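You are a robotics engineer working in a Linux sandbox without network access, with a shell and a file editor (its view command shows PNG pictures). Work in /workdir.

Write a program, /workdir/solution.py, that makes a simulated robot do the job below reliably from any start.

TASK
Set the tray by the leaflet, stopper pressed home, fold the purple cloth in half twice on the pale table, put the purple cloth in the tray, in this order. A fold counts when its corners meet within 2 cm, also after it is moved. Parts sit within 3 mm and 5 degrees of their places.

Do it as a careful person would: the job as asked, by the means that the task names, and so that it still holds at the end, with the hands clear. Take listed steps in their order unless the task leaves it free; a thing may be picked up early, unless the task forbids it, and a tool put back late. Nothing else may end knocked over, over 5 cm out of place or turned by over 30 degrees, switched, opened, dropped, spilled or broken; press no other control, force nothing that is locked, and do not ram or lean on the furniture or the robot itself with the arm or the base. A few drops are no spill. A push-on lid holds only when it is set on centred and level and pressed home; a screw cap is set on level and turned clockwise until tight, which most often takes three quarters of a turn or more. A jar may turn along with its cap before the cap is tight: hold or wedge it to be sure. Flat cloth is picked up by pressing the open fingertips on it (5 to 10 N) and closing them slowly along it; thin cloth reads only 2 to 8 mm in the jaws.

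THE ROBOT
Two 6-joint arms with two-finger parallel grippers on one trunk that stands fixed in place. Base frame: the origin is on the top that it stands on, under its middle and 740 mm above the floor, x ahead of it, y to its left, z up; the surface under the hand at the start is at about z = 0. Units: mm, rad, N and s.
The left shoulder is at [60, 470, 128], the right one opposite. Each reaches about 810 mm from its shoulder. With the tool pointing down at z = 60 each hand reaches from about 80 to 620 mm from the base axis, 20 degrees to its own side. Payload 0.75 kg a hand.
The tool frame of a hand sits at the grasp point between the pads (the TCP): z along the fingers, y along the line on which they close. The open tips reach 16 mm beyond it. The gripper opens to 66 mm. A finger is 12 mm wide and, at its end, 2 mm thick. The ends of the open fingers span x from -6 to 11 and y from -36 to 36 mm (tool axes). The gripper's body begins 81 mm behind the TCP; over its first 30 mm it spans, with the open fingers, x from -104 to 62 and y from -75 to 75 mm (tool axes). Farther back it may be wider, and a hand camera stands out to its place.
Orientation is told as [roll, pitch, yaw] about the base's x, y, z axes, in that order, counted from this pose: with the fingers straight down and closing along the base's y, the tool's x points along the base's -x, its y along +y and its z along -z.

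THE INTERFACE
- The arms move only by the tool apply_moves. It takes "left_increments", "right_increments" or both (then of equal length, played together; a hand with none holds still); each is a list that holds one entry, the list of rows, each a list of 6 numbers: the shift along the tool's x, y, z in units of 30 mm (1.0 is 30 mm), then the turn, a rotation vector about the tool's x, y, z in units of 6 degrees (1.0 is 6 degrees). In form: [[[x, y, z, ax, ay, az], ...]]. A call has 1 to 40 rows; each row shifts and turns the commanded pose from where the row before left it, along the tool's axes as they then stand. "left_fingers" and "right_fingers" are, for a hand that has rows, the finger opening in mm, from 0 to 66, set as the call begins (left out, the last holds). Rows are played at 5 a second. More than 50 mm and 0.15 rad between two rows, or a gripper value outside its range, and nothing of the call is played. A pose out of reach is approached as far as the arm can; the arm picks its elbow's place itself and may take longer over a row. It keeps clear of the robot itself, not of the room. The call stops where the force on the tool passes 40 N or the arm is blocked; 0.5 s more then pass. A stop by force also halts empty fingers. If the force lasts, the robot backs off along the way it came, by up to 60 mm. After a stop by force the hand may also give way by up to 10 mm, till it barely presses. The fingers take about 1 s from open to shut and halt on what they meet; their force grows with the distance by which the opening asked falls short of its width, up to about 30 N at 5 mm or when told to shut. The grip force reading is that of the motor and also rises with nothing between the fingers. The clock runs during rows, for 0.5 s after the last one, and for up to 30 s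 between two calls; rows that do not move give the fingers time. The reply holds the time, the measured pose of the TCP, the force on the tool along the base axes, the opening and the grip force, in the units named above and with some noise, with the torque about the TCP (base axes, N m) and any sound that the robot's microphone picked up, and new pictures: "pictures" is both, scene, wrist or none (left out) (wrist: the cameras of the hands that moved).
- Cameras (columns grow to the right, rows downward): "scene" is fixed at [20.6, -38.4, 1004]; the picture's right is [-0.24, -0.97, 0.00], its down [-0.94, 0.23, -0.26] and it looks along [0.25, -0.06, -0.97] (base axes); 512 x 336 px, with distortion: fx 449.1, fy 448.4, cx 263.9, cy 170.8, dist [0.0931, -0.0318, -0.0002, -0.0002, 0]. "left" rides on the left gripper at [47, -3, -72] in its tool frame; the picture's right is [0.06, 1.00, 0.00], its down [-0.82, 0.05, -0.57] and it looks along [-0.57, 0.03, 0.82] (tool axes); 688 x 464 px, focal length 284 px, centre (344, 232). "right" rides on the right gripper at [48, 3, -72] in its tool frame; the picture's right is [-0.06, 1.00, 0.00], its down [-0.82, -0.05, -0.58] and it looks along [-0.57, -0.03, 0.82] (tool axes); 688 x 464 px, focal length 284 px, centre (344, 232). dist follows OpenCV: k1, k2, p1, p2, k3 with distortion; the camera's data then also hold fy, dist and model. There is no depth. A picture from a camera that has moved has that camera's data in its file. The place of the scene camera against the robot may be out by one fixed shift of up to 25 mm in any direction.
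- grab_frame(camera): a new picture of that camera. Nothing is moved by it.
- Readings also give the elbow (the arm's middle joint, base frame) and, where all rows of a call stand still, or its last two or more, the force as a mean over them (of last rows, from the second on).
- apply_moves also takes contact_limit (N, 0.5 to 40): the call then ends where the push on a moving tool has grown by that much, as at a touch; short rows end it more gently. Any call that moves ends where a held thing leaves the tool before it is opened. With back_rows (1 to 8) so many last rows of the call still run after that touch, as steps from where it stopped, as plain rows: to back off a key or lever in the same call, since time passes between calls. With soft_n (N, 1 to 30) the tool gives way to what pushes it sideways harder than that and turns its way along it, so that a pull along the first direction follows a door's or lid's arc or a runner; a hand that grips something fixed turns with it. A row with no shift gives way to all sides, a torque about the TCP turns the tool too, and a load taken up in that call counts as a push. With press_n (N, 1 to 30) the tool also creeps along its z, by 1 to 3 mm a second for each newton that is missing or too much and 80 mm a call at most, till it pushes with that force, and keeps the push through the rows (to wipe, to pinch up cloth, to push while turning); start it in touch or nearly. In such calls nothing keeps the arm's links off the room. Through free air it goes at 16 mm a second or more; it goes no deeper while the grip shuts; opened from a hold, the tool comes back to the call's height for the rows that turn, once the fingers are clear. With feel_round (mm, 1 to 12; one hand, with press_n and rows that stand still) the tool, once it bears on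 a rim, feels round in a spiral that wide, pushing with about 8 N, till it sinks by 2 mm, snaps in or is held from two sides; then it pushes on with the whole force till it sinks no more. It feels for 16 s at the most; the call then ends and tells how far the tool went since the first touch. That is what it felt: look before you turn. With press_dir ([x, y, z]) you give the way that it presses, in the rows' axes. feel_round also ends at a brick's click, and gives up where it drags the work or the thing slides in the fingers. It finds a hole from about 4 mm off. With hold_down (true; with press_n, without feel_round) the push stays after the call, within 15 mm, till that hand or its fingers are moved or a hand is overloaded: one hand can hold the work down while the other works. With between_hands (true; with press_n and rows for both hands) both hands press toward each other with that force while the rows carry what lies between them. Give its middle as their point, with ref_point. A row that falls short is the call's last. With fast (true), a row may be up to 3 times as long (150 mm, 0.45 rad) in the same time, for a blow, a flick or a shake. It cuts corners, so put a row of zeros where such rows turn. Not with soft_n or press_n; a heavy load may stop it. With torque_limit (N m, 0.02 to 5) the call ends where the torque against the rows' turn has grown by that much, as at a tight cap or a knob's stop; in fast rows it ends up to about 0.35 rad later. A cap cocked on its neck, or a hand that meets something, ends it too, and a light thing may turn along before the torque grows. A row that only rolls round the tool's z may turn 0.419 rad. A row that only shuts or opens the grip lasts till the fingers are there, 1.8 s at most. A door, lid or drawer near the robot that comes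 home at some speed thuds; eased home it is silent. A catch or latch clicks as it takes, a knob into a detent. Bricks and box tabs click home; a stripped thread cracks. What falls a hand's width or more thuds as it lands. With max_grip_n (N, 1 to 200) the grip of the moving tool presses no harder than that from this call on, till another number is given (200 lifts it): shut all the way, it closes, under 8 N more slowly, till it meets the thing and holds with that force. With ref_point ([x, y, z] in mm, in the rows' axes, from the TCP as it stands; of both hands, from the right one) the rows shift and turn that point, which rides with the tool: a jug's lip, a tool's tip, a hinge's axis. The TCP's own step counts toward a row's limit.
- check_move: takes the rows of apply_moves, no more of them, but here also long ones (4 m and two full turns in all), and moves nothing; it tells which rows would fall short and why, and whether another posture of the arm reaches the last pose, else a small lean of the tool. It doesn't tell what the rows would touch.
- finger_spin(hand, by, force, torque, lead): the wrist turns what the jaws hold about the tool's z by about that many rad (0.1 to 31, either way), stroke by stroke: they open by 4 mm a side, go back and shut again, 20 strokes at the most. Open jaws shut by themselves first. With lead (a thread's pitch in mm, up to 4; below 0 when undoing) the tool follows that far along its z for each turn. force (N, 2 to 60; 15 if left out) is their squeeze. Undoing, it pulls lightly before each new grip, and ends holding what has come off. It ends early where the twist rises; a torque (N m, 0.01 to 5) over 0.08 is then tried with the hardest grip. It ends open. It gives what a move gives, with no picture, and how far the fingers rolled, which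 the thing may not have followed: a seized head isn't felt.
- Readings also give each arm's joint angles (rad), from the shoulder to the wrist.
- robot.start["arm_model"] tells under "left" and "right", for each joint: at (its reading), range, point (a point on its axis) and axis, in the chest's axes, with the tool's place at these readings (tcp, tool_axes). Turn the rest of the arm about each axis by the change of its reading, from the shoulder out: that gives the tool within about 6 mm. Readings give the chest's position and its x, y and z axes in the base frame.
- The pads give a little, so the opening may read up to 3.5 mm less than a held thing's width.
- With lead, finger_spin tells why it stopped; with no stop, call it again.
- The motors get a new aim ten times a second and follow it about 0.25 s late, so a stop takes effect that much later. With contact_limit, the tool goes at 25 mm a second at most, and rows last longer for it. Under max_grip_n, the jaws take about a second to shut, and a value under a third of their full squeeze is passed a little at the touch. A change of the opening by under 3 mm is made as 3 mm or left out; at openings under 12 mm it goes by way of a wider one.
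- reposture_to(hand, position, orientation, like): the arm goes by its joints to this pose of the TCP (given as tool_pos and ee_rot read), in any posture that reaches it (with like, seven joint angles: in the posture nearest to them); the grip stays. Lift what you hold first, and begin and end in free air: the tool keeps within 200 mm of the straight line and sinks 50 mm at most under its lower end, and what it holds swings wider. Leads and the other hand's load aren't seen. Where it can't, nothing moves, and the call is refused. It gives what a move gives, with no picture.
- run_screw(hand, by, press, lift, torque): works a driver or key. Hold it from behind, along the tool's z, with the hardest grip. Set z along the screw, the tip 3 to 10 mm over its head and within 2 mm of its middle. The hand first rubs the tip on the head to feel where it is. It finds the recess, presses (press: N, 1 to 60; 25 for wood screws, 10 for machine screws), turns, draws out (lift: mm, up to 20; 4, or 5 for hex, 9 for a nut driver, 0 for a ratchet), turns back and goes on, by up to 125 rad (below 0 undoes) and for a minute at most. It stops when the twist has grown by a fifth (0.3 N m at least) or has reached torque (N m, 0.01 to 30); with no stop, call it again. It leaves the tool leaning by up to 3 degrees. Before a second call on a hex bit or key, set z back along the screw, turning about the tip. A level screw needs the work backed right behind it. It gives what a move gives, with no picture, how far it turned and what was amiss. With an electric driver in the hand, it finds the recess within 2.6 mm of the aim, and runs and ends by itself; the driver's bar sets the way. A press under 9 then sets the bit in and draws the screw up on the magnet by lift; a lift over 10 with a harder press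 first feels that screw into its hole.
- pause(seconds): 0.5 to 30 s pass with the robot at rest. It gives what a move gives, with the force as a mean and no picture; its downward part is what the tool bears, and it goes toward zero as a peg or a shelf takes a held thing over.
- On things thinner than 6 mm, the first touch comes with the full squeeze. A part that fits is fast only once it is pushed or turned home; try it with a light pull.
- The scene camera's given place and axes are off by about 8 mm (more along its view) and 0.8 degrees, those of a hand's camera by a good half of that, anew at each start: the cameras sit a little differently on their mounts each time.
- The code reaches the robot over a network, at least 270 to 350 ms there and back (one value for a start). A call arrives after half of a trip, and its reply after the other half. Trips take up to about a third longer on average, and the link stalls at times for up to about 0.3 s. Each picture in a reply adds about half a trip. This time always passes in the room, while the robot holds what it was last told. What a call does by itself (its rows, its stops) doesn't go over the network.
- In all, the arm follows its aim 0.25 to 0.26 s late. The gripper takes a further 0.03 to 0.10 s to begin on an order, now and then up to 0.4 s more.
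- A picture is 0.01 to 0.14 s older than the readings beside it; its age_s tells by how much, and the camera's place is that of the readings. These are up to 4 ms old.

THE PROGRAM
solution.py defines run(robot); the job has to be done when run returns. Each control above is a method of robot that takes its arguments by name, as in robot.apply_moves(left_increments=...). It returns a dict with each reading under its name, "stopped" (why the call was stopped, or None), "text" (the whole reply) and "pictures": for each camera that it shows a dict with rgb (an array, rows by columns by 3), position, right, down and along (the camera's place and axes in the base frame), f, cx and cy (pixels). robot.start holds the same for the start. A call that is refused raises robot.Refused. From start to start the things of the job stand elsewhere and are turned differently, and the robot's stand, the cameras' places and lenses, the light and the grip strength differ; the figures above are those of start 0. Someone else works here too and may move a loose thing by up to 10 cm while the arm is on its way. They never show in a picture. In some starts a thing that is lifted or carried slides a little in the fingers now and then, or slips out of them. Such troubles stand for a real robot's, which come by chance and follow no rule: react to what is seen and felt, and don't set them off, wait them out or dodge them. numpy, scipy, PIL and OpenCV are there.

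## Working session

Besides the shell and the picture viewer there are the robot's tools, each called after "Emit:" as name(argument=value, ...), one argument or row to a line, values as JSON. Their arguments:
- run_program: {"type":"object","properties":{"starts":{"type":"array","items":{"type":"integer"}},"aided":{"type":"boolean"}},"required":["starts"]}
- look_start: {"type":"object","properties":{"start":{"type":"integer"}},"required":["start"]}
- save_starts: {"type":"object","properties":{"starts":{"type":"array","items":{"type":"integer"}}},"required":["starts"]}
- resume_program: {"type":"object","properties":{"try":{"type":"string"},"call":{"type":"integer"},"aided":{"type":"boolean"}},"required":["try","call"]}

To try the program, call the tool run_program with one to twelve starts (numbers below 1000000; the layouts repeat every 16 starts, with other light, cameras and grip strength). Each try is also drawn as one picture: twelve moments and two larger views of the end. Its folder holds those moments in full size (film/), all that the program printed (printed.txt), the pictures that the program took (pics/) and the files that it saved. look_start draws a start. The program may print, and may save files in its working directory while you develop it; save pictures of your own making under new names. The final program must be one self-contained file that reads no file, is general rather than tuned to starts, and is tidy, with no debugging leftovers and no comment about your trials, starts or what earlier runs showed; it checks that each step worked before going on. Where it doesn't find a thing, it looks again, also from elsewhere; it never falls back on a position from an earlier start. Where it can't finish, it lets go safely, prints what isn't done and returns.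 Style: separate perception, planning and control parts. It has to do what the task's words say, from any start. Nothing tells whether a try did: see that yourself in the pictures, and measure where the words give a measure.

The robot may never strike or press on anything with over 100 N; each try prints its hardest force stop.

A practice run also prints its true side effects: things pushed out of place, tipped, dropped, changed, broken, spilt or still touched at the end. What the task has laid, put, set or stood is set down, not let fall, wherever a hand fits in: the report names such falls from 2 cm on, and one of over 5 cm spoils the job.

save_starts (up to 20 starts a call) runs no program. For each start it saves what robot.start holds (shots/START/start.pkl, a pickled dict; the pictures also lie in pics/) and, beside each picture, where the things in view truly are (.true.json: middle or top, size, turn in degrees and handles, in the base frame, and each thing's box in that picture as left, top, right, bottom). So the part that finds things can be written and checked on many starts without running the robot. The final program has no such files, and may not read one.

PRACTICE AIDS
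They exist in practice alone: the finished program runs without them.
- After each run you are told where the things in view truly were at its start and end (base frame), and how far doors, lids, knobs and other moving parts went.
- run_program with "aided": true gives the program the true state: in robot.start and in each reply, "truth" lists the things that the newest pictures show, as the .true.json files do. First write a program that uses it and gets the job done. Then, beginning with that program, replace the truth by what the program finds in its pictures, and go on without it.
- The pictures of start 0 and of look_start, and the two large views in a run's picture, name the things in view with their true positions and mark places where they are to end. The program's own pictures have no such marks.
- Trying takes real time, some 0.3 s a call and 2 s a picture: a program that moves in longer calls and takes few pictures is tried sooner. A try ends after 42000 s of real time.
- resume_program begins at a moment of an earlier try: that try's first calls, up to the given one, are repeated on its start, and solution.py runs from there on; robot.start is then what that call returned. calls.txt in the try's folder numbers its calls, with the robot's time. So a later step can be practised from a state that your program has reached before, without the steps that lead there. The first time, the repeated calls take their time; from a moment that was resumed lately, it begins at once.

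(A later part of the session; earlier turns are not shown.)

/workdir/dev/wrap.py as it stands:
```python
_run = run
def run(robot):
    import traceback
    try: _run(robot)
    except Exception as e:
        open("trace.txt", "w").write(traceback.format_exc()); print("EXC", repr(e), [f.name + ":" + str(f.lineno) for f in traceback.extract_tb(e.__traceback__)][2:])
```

View /workdir/v/a.png

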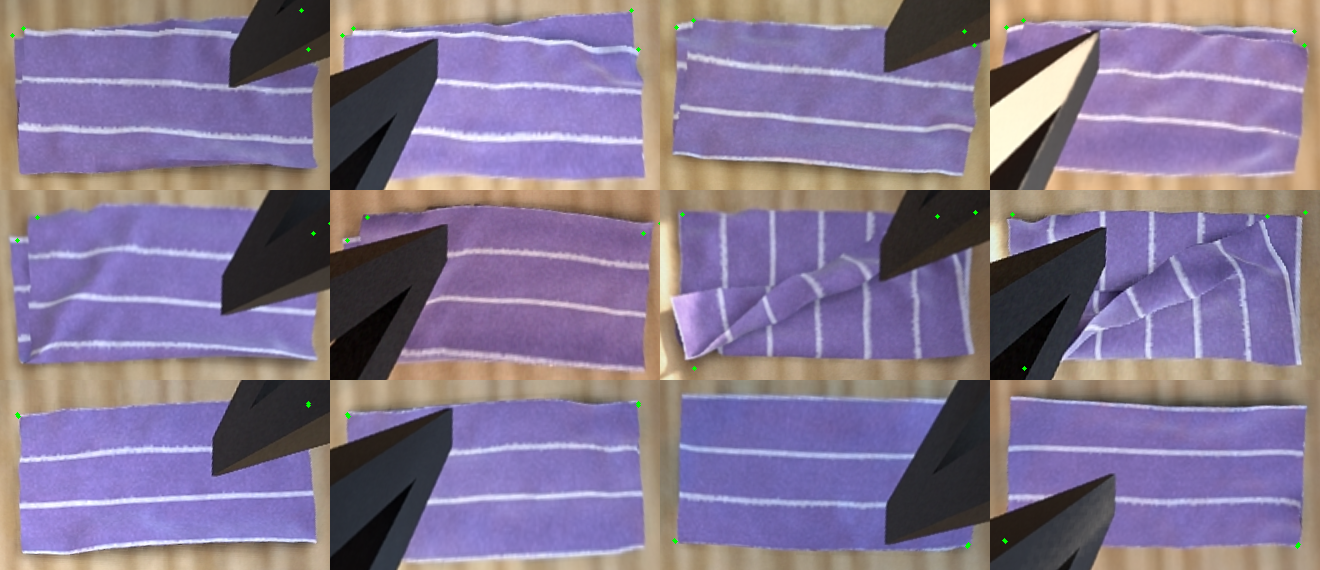

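```bash
cd /workdir && wc -l src/*.py && cat build.sh && cat src/75_cloth_work.py
```

```text
   177 src/10_geometry.py
   288 src/20_calibration.py
   374 src/25_parts_seeing.py
   222 src/30_cloth_seeing.py
   261 src/40_planning.py
   230 src/45_cloth_planning.py
   229 src/60_control.py
   129 src/65_crew.py
   303 src/70_tray_work.py
   418 src/75_cloth_work.py
    74 src/85_dev.py
    14 src/86_common.py
    39 src/90_main.py
  2758 total
#!/bin/sh
# usage: build.sh dev/main.py  (dev build)
cd /workdir; cat src/[0-8]*.py "$1" dev/wrap.py > solution.py; python3 -m py_compile solution.py
# =============================================================================
# Control: the cloth
# =============================================================================

@dataclass
class Hold:
    """A hand's pinch on the cloth."""
    axes: np.ndarray    # of the hand when it pinched
    body: float         # heading from the pinch into the cloth at that time
    span: float         # the opening for letting go

    def axes_for(self, body):
        """The hand's axes at which the cloth leaves the pinch toward a heading."""
        return turn((body - self.body) * UP) @ self.axes


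class ClothWork:
    """Spreads the cloth, folds it twice and lays it in the tray."""

    def __init__(self, crew):
        self.crew, self.rig, self.arms, self.room = crew, crew.rig, crew.arms, crew.room
        self.holds = {}
        self.attempts = 0

    @property
    def centre(self):
        return work_centre(self.room)

    # ---- looking -------------------------------------------------------------

    def overview(self):
        """The cloth from above, from four places over the work area."""
        views, (x, y) = [], self.centre
        self.rise(HANDS)
        for ahead in (-70, 60):
            self.rig.move({hand: Pose(np.array([x + ahead, y + 150 * side, 245]),
                                      hand_axes(-side * np.pi / 2, 0.08)) for hand, side in SIDE.items()},
                          fingers=dict.fromkeys(HANDS, FULL_OPEN), rest=2, pictures="wrist")
            views += [self.rig.picture(hand) for hand in HANDS]
        [keep(v, "over") for v in views]; show_top(TopView(views), "Tover"); say("overview", cl())  #D
        return TopView(views)

    def wide_view(self):
        """The cloth wherever it lies."""
        self.crew.park(*HANDS)
        return TopView(self.crew.look_round(SURVEY))

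    def close_view(self, hand, xy, yaw, height=120):
        """The cloth round a place, from one hand."""
        pose = leaning(self.room, self.arms[hand], at(xy - 25 * along(yaw), height), hand_axes(yaw))
        return TopView([self.crew.look(hand, pose, opening=FULL_OPEN)], self.room.level(xy) + 1.5)

    def tray_view(self):
        """The cloth in the tray, looking along each of its four edges from straight above."""
        box, views = self.room.compartment, []
        for quarter, aside in ((0, 70), (0, -70), (1, 80), (1, -80)):
            yaw = wrap(box.yaw, np.pi / 2) + quarter * np.pi / 2
            xy = box.centre - 30 * along(yaw) + aside * along(yaw + np.pi / 2)
            stand = leaning(self.room, self.arms["right"], at(xy, 170), hand_axes(yaw))
            views.append(self.crew.look("right", stand, opening=FULL_OPEN))
        return TopView(views, TRAY_FLOOR + 2.5, True)

    # ---- handling ------------------------------------------------------------

    def rise(self, hands, level=110):
        low = {hand: raised(self.arms[hand], self.arms[hand].pose, level) for hand in hands
               if self.arms[hand].pose.p[2] < level - 10}
        if low:
            self.rig.move(low)

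    def touch_down(self, poses, span):
        """Presses open finger tips on the cloth. Returns the poses that are then commanded."""
        def lifted(heights):
            return {hand: pose.shifted(heights[hand] * UP) for hand, pose in poses.items()}

        self.rig.move({hand: route(self.room, self.arms[hand], pose, hand_points(span))
                       for hand, pose in lifted(dict.fromkeys(poses, 60)).items()},
                      fingers=dict.fromkeys(poses, span))
        self.rig.move(lifted(dict.fromkeys(poses, 25)))
        self.rig.settle(lifted(dict.fromkeys(poses, 25)), 1.0, 2)
        depths = dict.fromkeys(poses, -1.5)
        for _ in range(5):
            pressed = lifted(depths)
            self.rig.move(pressed, step=10, touching=True)
            lags = {hand: self.arms[hand].pose.p[2] - pressed[hand].p[2] for hand in poses}
            light = [hand for hand in poses
                     if lags[hand] < 2 or lags[hand] < 5.5 and self.arms[hand].force[2] < 6]
            if not light:
                break
            for hand in light:
                depths[hand] -= max(3.2 - lags[hand], 1.5)
        return pressed

    def lift_off(self, poses):
        """Lifts shut fingers just clear of the table. Returns the hands that hold cloth."""
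        for _ in range(3):
            if not self.rig.move({hand: pose.shifted(10 * UP) for hand, pose in poses.items()}, step=8,
                                 rest=4, fingers=dict.fromkeys(poses, 0), touching=True):
                break
        for hand in poses:
            self.arms[hand].rebase(None, None)
        return [hand for hand in poses if self.arms[hand].opening > 1.0]

    def pinch(self, poses, span):
        """Pinches the cloth up with one hand or both. Returns the hands that hold it."""
        self.touch_down(poses, span)
        t0 = DEV["clock"]; down = [(self.arms[h].tips - poses[h].apply(TIPS), self.arms[h].force[2]) for h in poses]  #D
        self.rig.fingers(dict.fromkeys(poses, 0), rows=2)
        first = [self.arms[h].opening for h in poses]  #D
        holding = self.lift_off(poses)
        say("pinch", list(poses), span, down, DEV["clock"] - t0, first, [self.arms[h].opening for h in poses])  #D
        return holding

    def take(self, hand, xy, body, at_tip, prefer=None):
        """Looks closely and pinches the cloth at a tip, across the line that halves it, or near xy."""
        arm = self.arms[hand]
        for span in (40, 44, 50, 56):
            yaw = pinch_pose(self.room, arm, xy + 25 * at_tip * along(body), body, prefer)[1]
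            top = self.close_view(hand, xy + 25 * at_tip * along(body), yaw)
            if at_tip:
                xy = top.tip(-along(body), xy)
            spot = top.pinch_spot(xy, body, span, 5 if at_tip else 7)
            show_top(top, "aim", [spot], box=(max(0, int(xy[0]) - 90), max(0, int(xy[0]) - 90) + 180, int(xy[1]) - 90, int(xy[1]) + 90))  #D
            if elbow_room(self.room, spot) < span / 2 + 8:
                break
            pose, prefer = pinch_pose(self.room, arm, spot, body, yaw)
            if self.pinch({hand: pose}, span):
                self.holds[hand] = Hold(hand_axes(prefer), body, span)
                return
        raise Setback("the cloth cannot be pinched up")

    def carry(self, paths, bodies, step=20, rest=1, tilts=None):
        """Moves the pinches through points; the cloth is to leave them toward the given headings."""
        self.rig.move({hand: [leaning(self.room, self.arms[hand], point, tilt @ self.holds[hand].axes_for(body))
                              for point, body, tilt in zip(points, np.broadcast_to(bodies[hand], len(points)),
                                                           tilts or itertools.repeat(np.eye(3)))]
                       for hand, points in paths.items()}, step=step, rest=rest)
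        say("holding", [(h, self.arms[h].opening, self.arms[h].grip) for h in paths])  #D
        if any(self.arms[hand].opening < 1.0 for hand in paths):
            raise Setback("the cloth has slipped out of the fingers")

    def drape(self, folds, width):
        """Lifts the crease that the hands hold `width` apart, lays the cloth down by it and lets go."""
        left, right = (self.arms[hand].tips[:2] for hand in HANDS)
        plan = plan_drape(self.room, folds)
        lifts, lays = plan.stations((left + right) / 2, heading(left - right))
        for stations, step, rest in ((lifts, 20, 5), (lays, 15, 1)):
            self.carry({hand: [station.tips(side, width) for station in stations]
                        for hand, side in SIDE.items()},
                       {hand: [station.across + np.pi * (side > 0) for station in stations]
                        for hand, side in SIDE.items()}, step, rest, [station.tilt for station in stations])
            say("hung" if rest > 1 else "laid", folds, self.arms["left"].tips, cl()); rest > 1 and scene(self.rig, "hung")  #D
        if plan.tilt:
            self.release(HANDS, False)
        else:
            self.stroke_down(HANDS, plan.way)

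    def stroke_down(self, hands, way):
        """Lets go of a crease that has been laid, and strokes it flat toward a heading."""
        arms = {hand: self.arms[hand] for hand in hands}
        self.rig.fingers(dict.fromkeys(hands, 12), rows=2)
        self.rig.move({hand: leaning(self.room, arm, arm.tips + at(30 * along(way), 6), arm.pose.R)
                       for hand, arm in arms.items()}, step=10, touching=True)
        self.draw_back(hands)

    def draw_back(self, hands):
        for hand in hands:
            del self.holds[hand]
        self.rig.move({hand: raised(self.arms[hand], backed_off(self.arms[hand].pose, 70), 0)
                       for hand in hands}, step=20)

    def release(self, hands, press=True):
        """Lets go and draws back; with `press`, the tips open along the table."""
        if press:
            self.rig.move({hand: tips_at(at(self.arms[hand].tips, 0.0), self.arms[hand].pose.R)
                           for hand in hands}, step=8, touching=True)
        self.rig.fingers({hand: self.holds[hand].span for hand in hands}, rows=2)
        self.draw_back(hands)

    def lay_aside(self):
        """After a setback: lowers what the hands still hold over the work area, and lets go."""
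        (x, y), self.holds = self.centre, {}
        holding = [hand for hand, arm in self.arms.items() if arm.shut and 0.6 < arm.opening < 14]
        try:
            if len(holding) == 1 and self.arms[holding[0]].tips[2] > 40:
                hand, arm = holding[0], self.arms[holding[0]]
                self.crew.park(OTHER[hand])
                axes, end = hand_axes(arm.pose.yaw), (x, y + 70 * SIDE[hand])
                points = at(arm.tips, max(arm.tips[2], 300)), at(end, 300), at(end, 50)
                self.rig.move({hand: [leaning(self.room, arm, point, axes) for point in points]}, step=20)
        except Setback:
            pass
        self.crew.put_everything_down()

    def move_off(self, part):
        """Lifts the heap off a part, or just away if the part is unknown, and lowers it elsewhere."""
        room, heap = self.room, self.room.cloth
        if not len(heap.base):
            raise Setback("the cloth cannot be seen")
        near = heap.base.mean(0) if part is None else part.centre[:2]
        spots = heap.base[(heap.distance(at_level(heap.base, 28)) < 2)
                          & (room.clearance(at_level(heap.base, 30)) > 28)]
        xy = min(spots if len(spots) else heap.base, key=lambda spot: dist(spot, near))
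        hand = "left" if xy[1] > -10 else "right"
        self.crew.park(OTHER[hand])
        line = heading(near - xy)
        try:
            pose, yaw = pinch_pose(room, self.arms[hand], xy, line)
        except Setback:
            line = self.arms[hand].bearing(xy)
            pose, yaw = pinch_pose(room, self.arms[hand], xy, line)
        if not (self.pinch({hand: pose}, 40) or self.pinch({hand: pose}, 50)):
            raise Setback("the cloth cannot be pinched up")
        self.holds[hand] = Hold(hand_axes(yaw), line, 44)
        places, gaps = room.free_spots((250, 400), (-140, 80), cloth=False)
        gaps = np.minimum(gaps, np.linalg.norm(places - near, axis=1) - 30)
        place = places[np.argmax(np.minimum(gaps, 130) + 0.15 * places[:, 0])]
        self.carry({hand: [at(xy, 160), at(xy, 340), at(place, 370)]}, {hand: line}, 20, 3)
        self.carry({hand: [at(place, 200), at(place, 55)]}, {hand: line})
        self.release([hand], False)

    # ---- spreading -----------------------------------------------------------

    def stretch_out(self, hand):
        """Lays the cloth out in a line by one pinch. Returns a view, its far tip and its length."""
        side, (x, y), arm = SIDE[hand], self.centre, self.arms[hand]
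        body = {hand: -side * np.pi / 2}
        start, end = np.array([x - 30, y - side * 110]), np.array([x - 30, y + side * 300])
        self.crew.park(OTHER[hand])
        lift = 300 if self.room.tray.aside(arm.tips) < -10 and arm.tips[2] < 35 else 120
        self.carry({hand: [at(arm.tips, lift), at((x - 30, y), 420)]}, body, 30, 4)
        self.carry({hand: laying_path(start, end, 375, 50)}, body, 25)
        top = self.close_view(OTHER[hand], end - (0, side * 290), side * np.pi / 2, 200)
        tip = top.tip((0, -side))
        show_top(top, "Tline", [tip]); say("line", hand, dist(tip, arm.tips[:2]) + 0.5 * arm.tips[2], cl())  #D
        return top, tip, dist(tip, arm.tips[:2]) + 0.5 * arm.tips[2]

    def take_second_hem(self, hand):
        """With the cloth held near two opposite corners, one hand changes to a corner between them.

        Laid down by both pinches, the cloth trails that corner. Returns whether the hand has it.
        """
        other, side, (x, y) = OTHER[hand], SIDE[hand], self.centre
        half = dist(self.arms[hand].tips, self.arms[other].tips) / 2
        lanes, bodies = {hand: y + side * half, other: y - side * half}, {hand: -side * 1.9, other: side * 2.4}
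        self.carry({name: [at((x, lane), 260)] for name, lane in lanes.items()}, bodies, 25, 4)
        self.carry({name: laying_path(np.array([115, lanes[name]]), np.array([x + 130, lanes[name]]), 210, height)
                    for name, height in ((hand, 20), (other, 42))}, bodies)
        self.release([hand], False)
        top = self.close_view(hand, np.array([x - 70, y + side * 15]), -side * 0.6, 200)
        corner = top.corner(top.tip((-1, 0)))
        grip = hem_grip(top, corner, side * np.pi / 2)
        show_top(top, "Tpair", [corner.point]); say("pair", dist(corner.point, self.arms[other].tips[:2]), cl())  #D
        if not (grip and 250 < dist(corner.point, self.arms[other].tips[:2]) < 310):
            return False
        self.take(hand, *grip, False, grip[1])
        return True

    def spread(self, top):
        """Goes hand over hand until it holds a crease along one hem, and lays the cloth open by it."""
        grips = first_grips(self.room, self.arms, top)
        if not grips:
            raise Setback("the cloth lies where the fingers cannot take it")
        first = grips[self.attempts // 2 % min(len(grips), 3)]
        hand = first.hand
        show_top(top, "Tfirst", [first.xy]); say("SPREAD", self.attempts, hand, first.xy, first.at_tip, len(grips), cl())  #D
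        self.crew.park(OTHER[hand])
        self.take(hand, first.xy, first.body, first.at_tip)
        for _ in range(8):
            top, tip, length = self.stretch_out(hand)
            grip = length > 330 and hem_grip(top, top.corner(tip), 0.0)
            if grip:
                self.take(OTHER[hand], *grip, False, grip[1])
                if self.take_second_hem(hand):
                    return self.drape(0, CLOTH - 26)
            else:
                self.release([hand], False)
                self.crew.park(hand)
                self.take(OTHER[hand], tip, top.inward(tip, 60), True)
            hand = OTHER[hand]
        raise Setback("no two corners of the cloth can be found")

    # ---- folding and stowing -------------------------------------------------

    def still_there(self, top, poses):
        """Brings the hands over their poses and looks whether the cloth lies as it did."""
        self.rig.move({hand: pose.shifted(60 * UP) for hand, pose in poses.items()}, pictures="wrist")
        [keep(self.rig.picture(hand), "hover") for hand in poses]  #D
        return TopView([self.rig.picture(hand) for hand in poses]).agrees_with(top)

    def take_crease(self, poses, bodies):
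        """Pinches a single layer with both hands."""
        holding = self.pinch(poses, 44)
        if len(holding) < 2:
            holding += self.pinch({hand: pose for hand, pose in poses.items() if hand not in holding}, 48)
        self.holds = {hand: Hold(poses[hand].R, bodies[hand], 44) for hand in holding}

    def take_ridge(self, poses, bodies):
        """Takes two layers with both hands.

        Only where the layers are joined does a pinch get both. Lifted there, they rise into a
        ridge, which the other hand clamps at its foot.
        """
        first = closed_side(self.room)
        second = OTHER[first]
        if not (self.pinch({first: poses[first]}, 50) or self.pinch({first: poses[first]}, 50)):
            return
        self.holds[first] = Hold(poses[first].R, bodies[first], 14)
        ridge = sloping(poses, first)
        self.rig.move({first: ridge[first], second: ridge[second].shifted(40 * UP)}, step=10)
        for height, opening in ((5, 56), (11, 30), (17, 16), (22, 0)):
            lifted = {hand: pose.shifted(height * UP) for hand, pose in ridge.items()}
            self.rig.move(lifted, step=10 if opening > 50 else 2, fingers={second: opening}, touching=True)
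            keep(self.rig.look(second), "tent"); say("tent", self.arms[first].opening, self.arms[second].opening, cl())  #D
        self.rig.fingers({second: 0}, rows=2)
        if self.arms[second].opening > 1.0:
            self.holds[second] = Hold(poses[second].R, bodies[second], 14)
        keep(self.rig.look(first), "two")  #D

    def fold(self, top, sheet, folds):
        """Lays the cloth anew so that it has so many folds; with none, it is turned over.

        Returns False if it has been left lying, because it was moved or a pinch has failed.
        """
        ends = crease_ends(self.room, top, sheet, folds)
        poses = crease_poses(self.room, self.arms, ends)
        for hand, pose in poses.items():
            self.crew.travel(hand, pose.shifted((0, SIDE[hand] * 110, 90)), opening=FULL_OPEN)
        if self.still_there(top, poses):
            take = self.take_crease if folds < 2 else self.take_ridge
            take(poses, {hand: heading(ends[OTHER[hand]] - ends[hand]) for hand in HANDS})
        taken = len(self.holds) == 2
        if taken:
            self.drape(folds, dist(*ends.values()) - 2)
        elif self.holds:
            self.release(list(self.holds))
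        self.rig.move({hand: raised(arm, arm.pose.shifted((0, SIDE[hand] * 100, 0)), 130)
                       for hand, arm in self.arms.items()})
        return taken

    def scoop(self, pose, outward, span):
        """Clamps all layers of a fold: the inner finger stays put and the outer one sweeps the edge up."""
        arm = self.arms["right"]
        anchor, lead = pose.apply(TIPS)[:2] - span / 2 * along(outward), 0.0
        down = self.touch_down({"right": pose}, span)["right"]
        for opening in np.linspace(span, 14, 5)[1:]:
            goal = down.shifted(at(((opening - span) / 2 - lead) * along(outward), 0))
            self.rig.move({"right": goal}, fingers={"right": opening}, touching=True)
            creep = (arm.tips[:2] - anchor) @ along(outward) - arm.opening / 2
            lead = np.clip(lead + 0.7 * creep, -4, 6)
            say("step", arm.opening, creep, arm.tips[2], arm.force)  #D
        goal = goal.shifted(at(-4 * along(outward), 0))
        self.rig.move({"right": goal}, fingers={"right": 0}, touching=True, rest=4)
        self.rig.fingers({"right": 0}, rows=2)
        self.lift_off({"right": arm.pose})
        keep(self.rig.look("right"), "scoop"); say("scooped", arm.opening, spread(), cl())  #D

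    def stow(self, top, sheet, depth):
        """Carries the packet by its last fold into the tray. Returns False if it is still on the table."""
        arm, span, outward = self.arms["right"], depth + 9, sheet.yaw
        pose, yaw = scoop_pose(self.room, arm, top.edge(sheet.centre, along(outward)), outward, depth, span)
        self.crew.park("left")
        self.crew.travel("right", pose.shifted(70 * UP), opening=FULL_OPEN)
        if not self.still_there(top, {"right": pose}):
            return False
        self.scoop(pose, outward, span)
        self.holds["right"] = Hold(hand_axes(yaw), outward + np.pi, 14)
        if not 1.9 < arm.opening < 5.6:
            self.stroke_down(["right"], outward)
            return False
        path, ways = stowing_path(self.room, arm.tips[:2], outward)
        for k in range(0, len(path), 5):  #D
            self.carry({"right": path[k:k + 5]}, {"right": ways[k:k + 5] + np.pi}, 14); keep(self.rig.look("right"), "scoop"); say("over", spread(), cl())  #D
        self.stroke_down(["right"], ways[-1])
        return True

    def is_stowed(self):
        """Whether the cloth lies within the compartment, with the outline of a good double fold."""
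        top = self.tray_view()
        show_top(top, "Ttray", box=(40, 560, -520, 230)); say("tray", cl())  #D
        return bool(top.folded(2)) and self.room.compartment.aside(top.outline).max() < 3

    def fold_and_stow(self, top, before_stowing):
        """One attempt, from cloth in any state. Returns None if it is done, else a view of the cloth."""
        self.spread(top)
        folds, depths = 0, [26, 22, 29]
        for _ in range(7):
            top = self.overview()
            sheet, clean = (top.folded(folds), True) if folds else top.opened()
            if not sheet or not depths:
                return top
            if not clean:
                self.fold(top, sheet, 0)
            elif folds < 2:
                folds += self.fold(top, sheet, folds + 1)
            else:
                before_stowing()
                if self.stow(top, sheet, depths.pop(0)):
                    return None if self.is_stowed() else self.wide_view()
        return self.overview()

    def do(self, before_stowing):
        """Starts afresh from spreading until the folded cloth is seen in the tray."""
        top = None
        for self.attempts in range(12):
            if self.attempts >= DEV["attempts"]: break  #D
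            self.room.cloth = None
            try:
                top = self.fold_and_stow(top or self.wide_view(), before_stowing)
                if top is None:
                    return
            except Setback:
                say("SETBACK", sys.exc_info()[1])  #D
                self.lay_aside()
                top = None
        raise Unfinished("the cloth is not folded twice and in the tray")
```

```bash
cd /workdir && cat src/45_cloth_planning.py src/90_main.py src/85_dev.py src/86_common.py
```

```text
# =============================================================================
# Planning: the cloth
# =============================================================================

TILT = 0.7          # how far the hands lean when they lay four layers, which a sharp bend would shift
SLOPE = 0.35        # of the ridge that rises behind a lifted pinch


def work_centre(room):
    """The middle of the free stretch of table on which the cloth is spread."""
    centres = lattice([min(275.0, room.leaflet.foot - 195)], np.arange(-140.0, 80.0, 5.0))
    points = at_level(centres[:, None] + lattice(*[np.linspace(-0.5, 0.5, 7) * CLOTH] * 2), 5)
    gaps = np.minimum(room.tray.distance(points), room.board.distance(points) + 10).min(1)
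    return centres[np.argmax(np.minimum(gaps, 45) - 0.1 * np.abs(centres[:, 1]))]


def leaning(room, arm, point, axes):
    """The tool pose with the tips at a point, swung from `axes` no more than reach and room ask."""
    best, best_gap, bearing = None, -np.inf, arm.bearing(point)
    for lean in np.arange(0.0, 1.5, 0.05):
        for toward in (bearing, bearing + np.pi, heading(-point), 0.0)[:4 if 0 < lean < 0.7 else 1]:
            pose = tips_at(point, turn(lean * at(along(toward - np.pi / 2), 0)) @ axes)
            if arm.margin(pose) > 0.11:
                gap = room.clearance(pose.apply(HAND_BODY)).min()
                if gap > 20:
                    return pose
                if gap > best_gap + 2:
                    best, best_gap = pose, gap
    if best_gap < 3:
        raise Setback(f"the {arm.name} hand cannot reach {np.round(point)}")
    return best


def pinch_pose(room, arm, xy, line, prefer=None):
    """The pose for a pinch at xy with the tool's x along a line, of the two ways round the better.

    Returns it with its yaw.
    """
    prefer = arm.bearing(xy) if prefer is None else prefer
    nearest = prefer + wrap(line - prefer, np.pi)
    level = max(room.level(xy + aside * along(line + np.pi / 2)) for aside in (-22, 0, 22))
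    for yaw in (nearest, nearest - np.pi * np.sign(nearest - arm.bearing(xy))):
        for lean in np.arange(0.0, 0.9, 0.05):
            toward = yaw + np.pi * (np.cos(yaw - arm.bearing(xy)) < 0)
            pose = tips_at(at(xy, level), hand_axes(yaw, lean, toward))
            if (min(arm.margin(pose), arm.margin(pose.shifted(70 * UP))) > 0.1
                    and room.clearance(pose.apply(HAND_BODY)).min() > 10):
                return pose, yaw
    raise Setback(f"the {arm.name} hand cannot pinch at {np.round(xy)}")


def elbow_room(room, spots):
    """The room for a pinch at spots: on the table, on the board or in the tray's compartment."""
    return np.maximum(room.clearance(at_level(spots, 18), board=False), -room.compartment.aside(spots))


@dataclass
class FirstGrip:
    hand: str
    xy: np.ndarray
    body: float
    at_tip: bool


def first_grips(room, arms, top):
    """Places at which cloth in any state can be lifted: clean corners first, then tips, then any."""
    middle, choices = work_centre(room), []
    tips = [top.tip(along(angle)) for angle in np.radians(np.arange(0, 360, 15))]
    tips = [tip for k, tip in enumerate(tips) if k == 0 or dist(tip, tips[k - 1]) > 12]
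    inner = top.spots[::97][top.sample(top.depth, top.spots[::97]) > min(24, 0.8 * top.depth.max())]
    inner = inner[np.argsort(-elbow_room(room, inner))][:40:8]
    for at_tip, xy in [(True, tip) for tip in tips] + [(False, spot) for spot in inner]:
        hand = "left" if xy[1] > middle[1] else "right"
        body = top.inward(xy, 60) if at_tip else arms[hand].bearing(xy)
        spot = xy + 28 * at_tip * along(body)
        try:
            pose = pinch_pose(room, arms[hand], spot, body)[0]
        except Setback:
            continue
        if elbow_room(room, spot) > 42:
            merit = (at_tip + 2 * (at_tip and top.is_corner(xy)) - angle_between(pose.R[:, 2], -UP)
                     - dist(spot, middle + (0, 80 * SIDE[hand])) / 300)
            choices.append((merit, FirstGrip(hand, xy, body, at_tip)))
    return [grip for _, grip in sorted(choices, key=lambda choice: -choice[0])]


def hem_grip(top, corner, toward):
    """The place for a flap's crease on one hem of a corner, and the heading from it into the cloth.

    None if that hem does not lie straight.
    """
    way, inward = corner.hem(toward)
    line = corner.point + (FLAP + np.arange(-20, 21, 4))[:, None] * along(way)
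    say("hem", top.sample(top.depth, line), top.sample(top.depth, [corner.point]))  #D
    if np.abs(top.sample(top.depth, line)).max() > 8:
        return None
    return corner.point + FLAP * along(way), inward


def laying_path(start, end, length, height, brush=45):
    """Points for laying down what hangs `length` below the tips, from `start` to `end`.

    The hem is brushed along the table first, so that it trails and does not curl under.
    """
    way = end - start
    first = min(1 - (length - brush - height + 12) / np.linalg.norm(way), 0.5)
    shares = [0, *np.linspace(first, 1, 6)]
    heights = [length + 8, *np.linspace(length - brush, height, 6)]
    return [at(start, length + 30)] + [at(start + share * way, z) for share, z in zip(shares, heights)]


def tilting(way, angle):
    """The turn that leans a hand toward the way in which it lays, so that its fingers trail."""
    return turn(angle * at(along(way + np.pi / 2), 0))


@dataclass
class Station:
    """A place on the way of a crease that both hands hold."""
    middle: np.ndarray
    across: float       # heading from the right hand to the left
    tilt: np.ndarray

    def tips(self, side, width):
        return self.middle + at(side * width / 2 * along(self.across), 0)


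@dataclass
class Drape:
    """Both hands lift a crease by its ends, and lay what hangs from it down from `start` to `end`."""
    start: np.ndarray
    end: np.ndarray
    length: float       # of what hangs below the finger tips
    across: float
    height: float = 6.0
    tilt: float = 0.0
    brush: float = 45.0

    @property
    def way(self):
        return heading(self.end - self.start)

    def stations(self, middle, across):
        """The stations on the way up from where the crease lies, and those on the way down."""
        lays = laying_path(self.start, self.end, self.length, self.height + 2, self.brush)
        lays.append(at(self.end + 18 * along(self.way), self.height))
        lifts = [at(middle, 70), *np.linspace(at(middle, self.length + 45), lays[0], 7)]
        headings = across + np.linspace(-1 / 6, 1, 8).clip(0) * wrap(self.across - across)
        return ([Station(point, turned, np.eye(3)) for point, turned in zip(lifts, headings)],
                [Station(point, self.across, tilting(self.way, self.tilt * (k > 0)))
                 for k, point in enumerate(lays[1:])])


def closed_side(room):
    """The side toward which the first fold is laid."""
    return "left" if work_centre(room)[1] > -25 else "right"


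def plan_drape(room, folds):
    """How the cloth is laid that is to have so many folds.

    Open, it is laid ahead; then to one side; then ahead again.
    """
    centre, side = work_centre(room), SIDE[closed_side(room)]
    if folds == 0:
        return Drape(np.array([85, centre[1]]), centre + (100, 0), CLOTH - 40, np.pi / 2)
    if folds == 1:
        return Drape(centre - (0, 100 * side), centre + (0, 65 * side), CLOTH / 2 - 15, np.pi * (side < 0))
    return Drape(centre - (150, 0), centre + (20, 0), CLOTH / 2 - 17, np.pi / 2, 10, TILT, 28)


def crease_ends(room, top, sheet, folds):
    """Where the hands pinch the crease that gives so many folds; for none, that of a flap."""
    ahead = (FLAP, CLOTH / 2, sheet.size[0] / 2)[folds] - sheet.size[0] / 2
    ends = {}
    for hand, side in SIDE.items():
        outward = along(sheet.yaw + side * np.pi / 2)
        inset = 10 if folds < 2 else 8 if hand == closed_side(room) else 23
        ends[hand] = top.edge(sheet.point(ahead, 0), outward) - inset * outward
    show_top(top, "Tends", list(ends.values()))  #D
    return ends


def crease_poses(room, arms, ends):
    """Poses for pinching both ends of a crease. Hands that are close together lean apart."""
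    poses = {}
    for hand, xy in ends.items():
        inward = heading(ends[OTHER[hand]] - xy)
        if dist(*ends.values()) > 235:
            poses[hand] = pinch_pose(room, arms[hand], xy, inward, inward)[0]
        else:
            twist = wrap(inward + np.pi - arms[hand].bearing(xy - (45, 0)))
            yaw = inward + np.pi - twist + np.clip(twist, -2.85, 2.85)
            poses[hand] = tips_at(at(xy, 0), hand_axes(yaw, 0.35, yaw + np.pi))
    return poses


def sloping(poses, high):
    """The poses at the ends of a crease when one end has been lifted, as though all were one piece."""
    top, foot = (poses[hand].apply(TIPS) for hand in (high, OTHER[high]))
    slope, lifted = tilting(heading(foot - top), SLOPE), top + dist(top, foot) * np.sin(SLOPE) * UP
    return {hand: Pose(lifted + slope @ (pose.p - top), slope @ pose.R) for hand, pose in poses.items()}


def scoop_pose(room, arm, edge, outward, depth, span):
    """The pose that has one finger tip `depth` within an edge and the other, a little lower, outside.

    Returns it with its yaw.
    """
    xy = edge + (span / 2 - depth) * along(outward)
    pose, yaw = pinch_pose(room, arm, xy, outward + np.pi / 2)
    return tips_at(at(xy, 1.5), turn(4 / span * at(along(outward + np.pi / 2), 0)) @ pose.R), yaw


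def stowing_path(room, start, way):
    """Points for drawing the packet by its last fold over the rim, and the headings that it takes on."""
    box = room.compartment
    ends = [start, start + 70 * along(way), box.point(-220, 0), box.point(-24, 0)]
    shares = np.linspace(0, 1, 14)[1:, None]
    curve = sum(weight * shares ** k * (1 - shares) ** (3 - k) * end
                for k, (weight, end) in enumerate(zip((1, 3, 3, 1), ends)))
    path = [at(xy, min(25 + 15 * k, 65)) for k, xy in enumerate(curve)]
    path += [at(box.point(26, 0), 30), at(box.point(52, 0), TRAY_FLOOR + 7)]
    tail, ways = start - 75 * along(way), []
    for point in path:
        ways.append(heading(point[:2] - tail))
        tail = point[:2] - 75 * along(ways[-1])
    return path, np.array(ways)


# =============================================================================
# The job
# =============================================================================

def do_job(crew, left_to_do):
    views = crew.calibrate()
    crew.map_room(views)
    tray, cloth = TrayWork(crew, views), ClothWork(crew)

    def check_tray():
        if not tray.confirm():
            tray.look_again()
            tray.set_tray(cloth.move_off)
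            crew.room.cloth = None

    tray.set_tray(cloth.move_off)
    check_tray()
    left_to_do.pop(0)
    say("TRAY SET", cloth.centre); pickle.dump(room_state(crew), open("room.pkl", "wb"))  #D
    cloth.do(check_tray)
    check_tray()
    left_to_do.pop(0)


def run(robot):
    robot = Spy(robot)  #D
    crew = Crew(robot)
    left_to_do = ["setting the tray", "folding the cloth and putting it in the tray"]
    try:
        do_job(crew, left_to_do)
    except (Unfinished, robot.Refused) as problem:
        print(f"Not done: {' and '.join(left_to_do)} ({problem}).")
    try:
        crew.put_everything_down()
        if crew.room and crew.room.shirt:
            crew.park(*HANDS)
    except (Unfinished, robot.Refused) as problem:
        print(f"The hands could not be parked ({problem}).")
    say("END", left_to_do, spread(), cl())  #D
import pickle, os, time, sys
DEV = dict(attempts=2, n=0, views=[], log=[])
def keep(view, tag=""):
    DEV["n"] += 1
    name = f"d{DEV['n']:03d}_{tag}_{view.hand}"
    cv2.imwrite(name + ".png", view.rgb[:, :, ::-1])
    d = {k: getattr(view, k) for k in ("hand", "f", "centre", "q", "opening")}; d["camera"] = (view.camera.p, view.camera.R); d["tool"] = (view.tool.p, view.tool.R)
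    d["name"] = name; d["truth"] = DEV.get("truth"); d["clock"] = DEV.get("clock")
    DEV["views"].append(d)
    pickle.dump(DEV["views"], open("views.pkl", "wb"))
    return view
class Spy:
    def __init__(s, robot): s.r = robot; s.start = robot.start; s.Refused = robot.Refused; s.note(robot.start); s.n = 0
    def note(s, r):
        if r.get("truth"): DEV["truth"] = {**(DEV.get("truth") or {}), **{t["name"]: t for t in r["truth"]}}
        if "clock" in r: DEV["clock"] = r["clock"]
    def __getattr__(s, k):
        f = getattr(s.r, k)
        def g(*a, **kw):
            r = f(*a, **kw); s.note(r); DEV["log"].append((k, kw, {a_: b for a_, b in r.items() if a_ not in ("pictures", "text")})); s.n += 1; DEV["calls"] = s.n
            if r.get("stopped") or "out of reach" in r["text"]: say("  [stop]", r.get("stopped"), [l for l in r["text"].split("\n") if "out of reach" in l])
            for l in r["text"].split("\n"):
                if "sound" in l or "heard" in l: say("  [snd]", l)
            return r
        return g
np.set_printoptions(precision=1, suppress=True, linewidth=200)
def fmt(x):
    if isinstance(x, (tuple, list)): return "(" + " ".join(map(fmt, x)) + ")"
    if isinstance(x, (float, np.floating)): return f"{x:.3g}"
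    if isinstance(x, np.ndarray): return "[" + " ".join(f"{v:.1f}" if abs(v) < 30 else f"{v:.0f}" for v in x.ravel()) + "]"
    return str(x)
def say(*a):
    open("log.txt", "a").write(f"{DEV.get('calls')} t={DEV.get('clock') or 0:.0f} " + " ".join(map(fmt, a)) + "\n")
    if DEV.get("echo"): print(" ".join(map(fmt, a)))


def dump(): pickle.dump(DEV["log"], open("log.pkl", "wb"))
def save_cal(rig, name): pickle.dump({h: (a.offsets, a.mount.p, a.mount.R, a.nominal_mount.p, a.nominal_mount.R) for h, a in rig.arms.items()}, open(name, "wb"))
def load_cal(rig, name):
    for h, (o, p, R, p0, R0) in pickle.load(open(name, "rb")).items(): rig.arms[h].offsets, rig.arms[h].mount = o, Pose(p, R)
def scene(rig, tag=""):
    DEV["n"] += 1
    cv2.imwrite(f"d{DEV['n']:03d}_{tag}_scene.png", rig.robot.grab_frame(camera="scene")["pictures"]["scene"]["rgb"][:, :, ::-1])
def corners(): return np.array(DEV["truth"]["purple cloth"]["own_corners"])
def spread():
    t = (DEV.get("truth") or {}).get("purple cloth")
    if not t: return ""
    c = corners(); d = sorted(dist(c[i], c[j]) for i in range(4) for j in range(i))
    return "TRUE pairs %.0f %.0f max %.0f" % (d[0], d[1], d[-1])
def cl():
    t = (DEV.get("truth") or {}).get("purple cloth")
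    return t and "cloth " + " ".join("(%d %d %d)" % tuple(c) for c in t['own_corners']) + f" open {t['lies_open']} top {t['top_z']:.0f}"


def resumed(robot, cal):
    real = robot.start
    robot.start = pickle.load(open("/workdir/shots/0/start.pkl", "rb"))
    rig = Rig(robot); load_cal(rig, f"/workdir/runs/{cal}/cal.pkl")
    rig.reply = real if "left_tool_pos" in real else robot.pause(seconds=0.5)
    for a in rig.arms.values(): a.read(rig.reply); a.rebase(None, None); a.goal = a.pose
    return rig
NAMES = {"flask": "teal flask", "stopper": "cork stopper", "bowl": "dipping bowl"}
def show(p):
    if p is None: return "None"
    t = (DEV.get("truth") or {}).get(NAMES.get(p.shape.name))
    return f"{p.shape.name} {fmt(p.centre)} tilt {np.degrees(p.tilt):.0f} sup {p.support:.2f}" + (f" | err {fmt(p.centre - t['centre'])} {t['tilt']}" if t else "")
def room_state(crew):
    r = crew.room
    return dict(leaflet=(r.leaflet.foot, r.leaflet.slant), tray=(r.tray.size, r.tray.centre, r.tray.yaw), board=(r.board.size, r.board.centre, r.board.yaw), shirt=r.shirt.tree.data, parts={s.name: (p.centre, p.axis, p.support) for s, p in r.parts.items()})
def resumed_crew(robot, run):
    crew = Crew.__new__(Crew); crew.rig = resumed(robot, run); crew.arms = crew.rig.arms; d = pickle.load(open(f"/workdir/runs/{run}/room.pkl", "rb"))
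    shirt = Heap.__new__(Heap); shirt.tree = cKDTree(d["shirt"])
    crew.room = Room(Leaflet(*d["leaflet"]), Slab(*d["tray"]), Slab(*d["board"]), shirt, None, {s: Part(s, *d["parts"][s.name]) for s in [*SEATS, *RINGS]})
    return crew
def show_top(top, tag="top", marks=(), box=(40, 560, -420, 330)):
    im = top.rgb[:, :, ::-1].copy()
    for p in (top.outline - top.CORNER).astype(int): im[p[0], p[1]] = (0, 255, 255)
    x0, x1, y0, y1 = box; y0 = max(y0, -520)
    im = np.ascontiguousarray(im[x0:x1, int(y0 - top.CORNER[1]):int(y1 - top.CORNER[1])][::-1, ::-1])
    px = lambda c: (int(y1 - 1 - c[1]), int(x1 - 1 - c[0]))
    if DEV.get("truth") and "purple cloth" in DEV["truth"]:
        for k, c in enumerate(corners()):
            cv2.circle(im, px(c), 2, (0, 255, 0), -1); cv2.putText(im, f"{k}", px(c + [3, -3, 0]), 0, .45, (0, 255, 0), 1)
    for m in marks: cv2.drawMarker(im, px(m), (0, 0, 255), cv2.MARKER_TILTED_CROSS, 8)
    for x in range(100, 600, 100): cv2.putText(im, str(x), (0, x1 - x + 4), 0, .35, (0, 255, 255), 1)
    for y in range(-400, 400, 100): cv2.putText(im, str(y), (y1 - y - 12, 10), 0, .35, (0, 255, 255), 1)
    DEV["n"] += 1; cv2.imwrite(f"d{DEV['n']:03d}_{tag}.png", im)
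```

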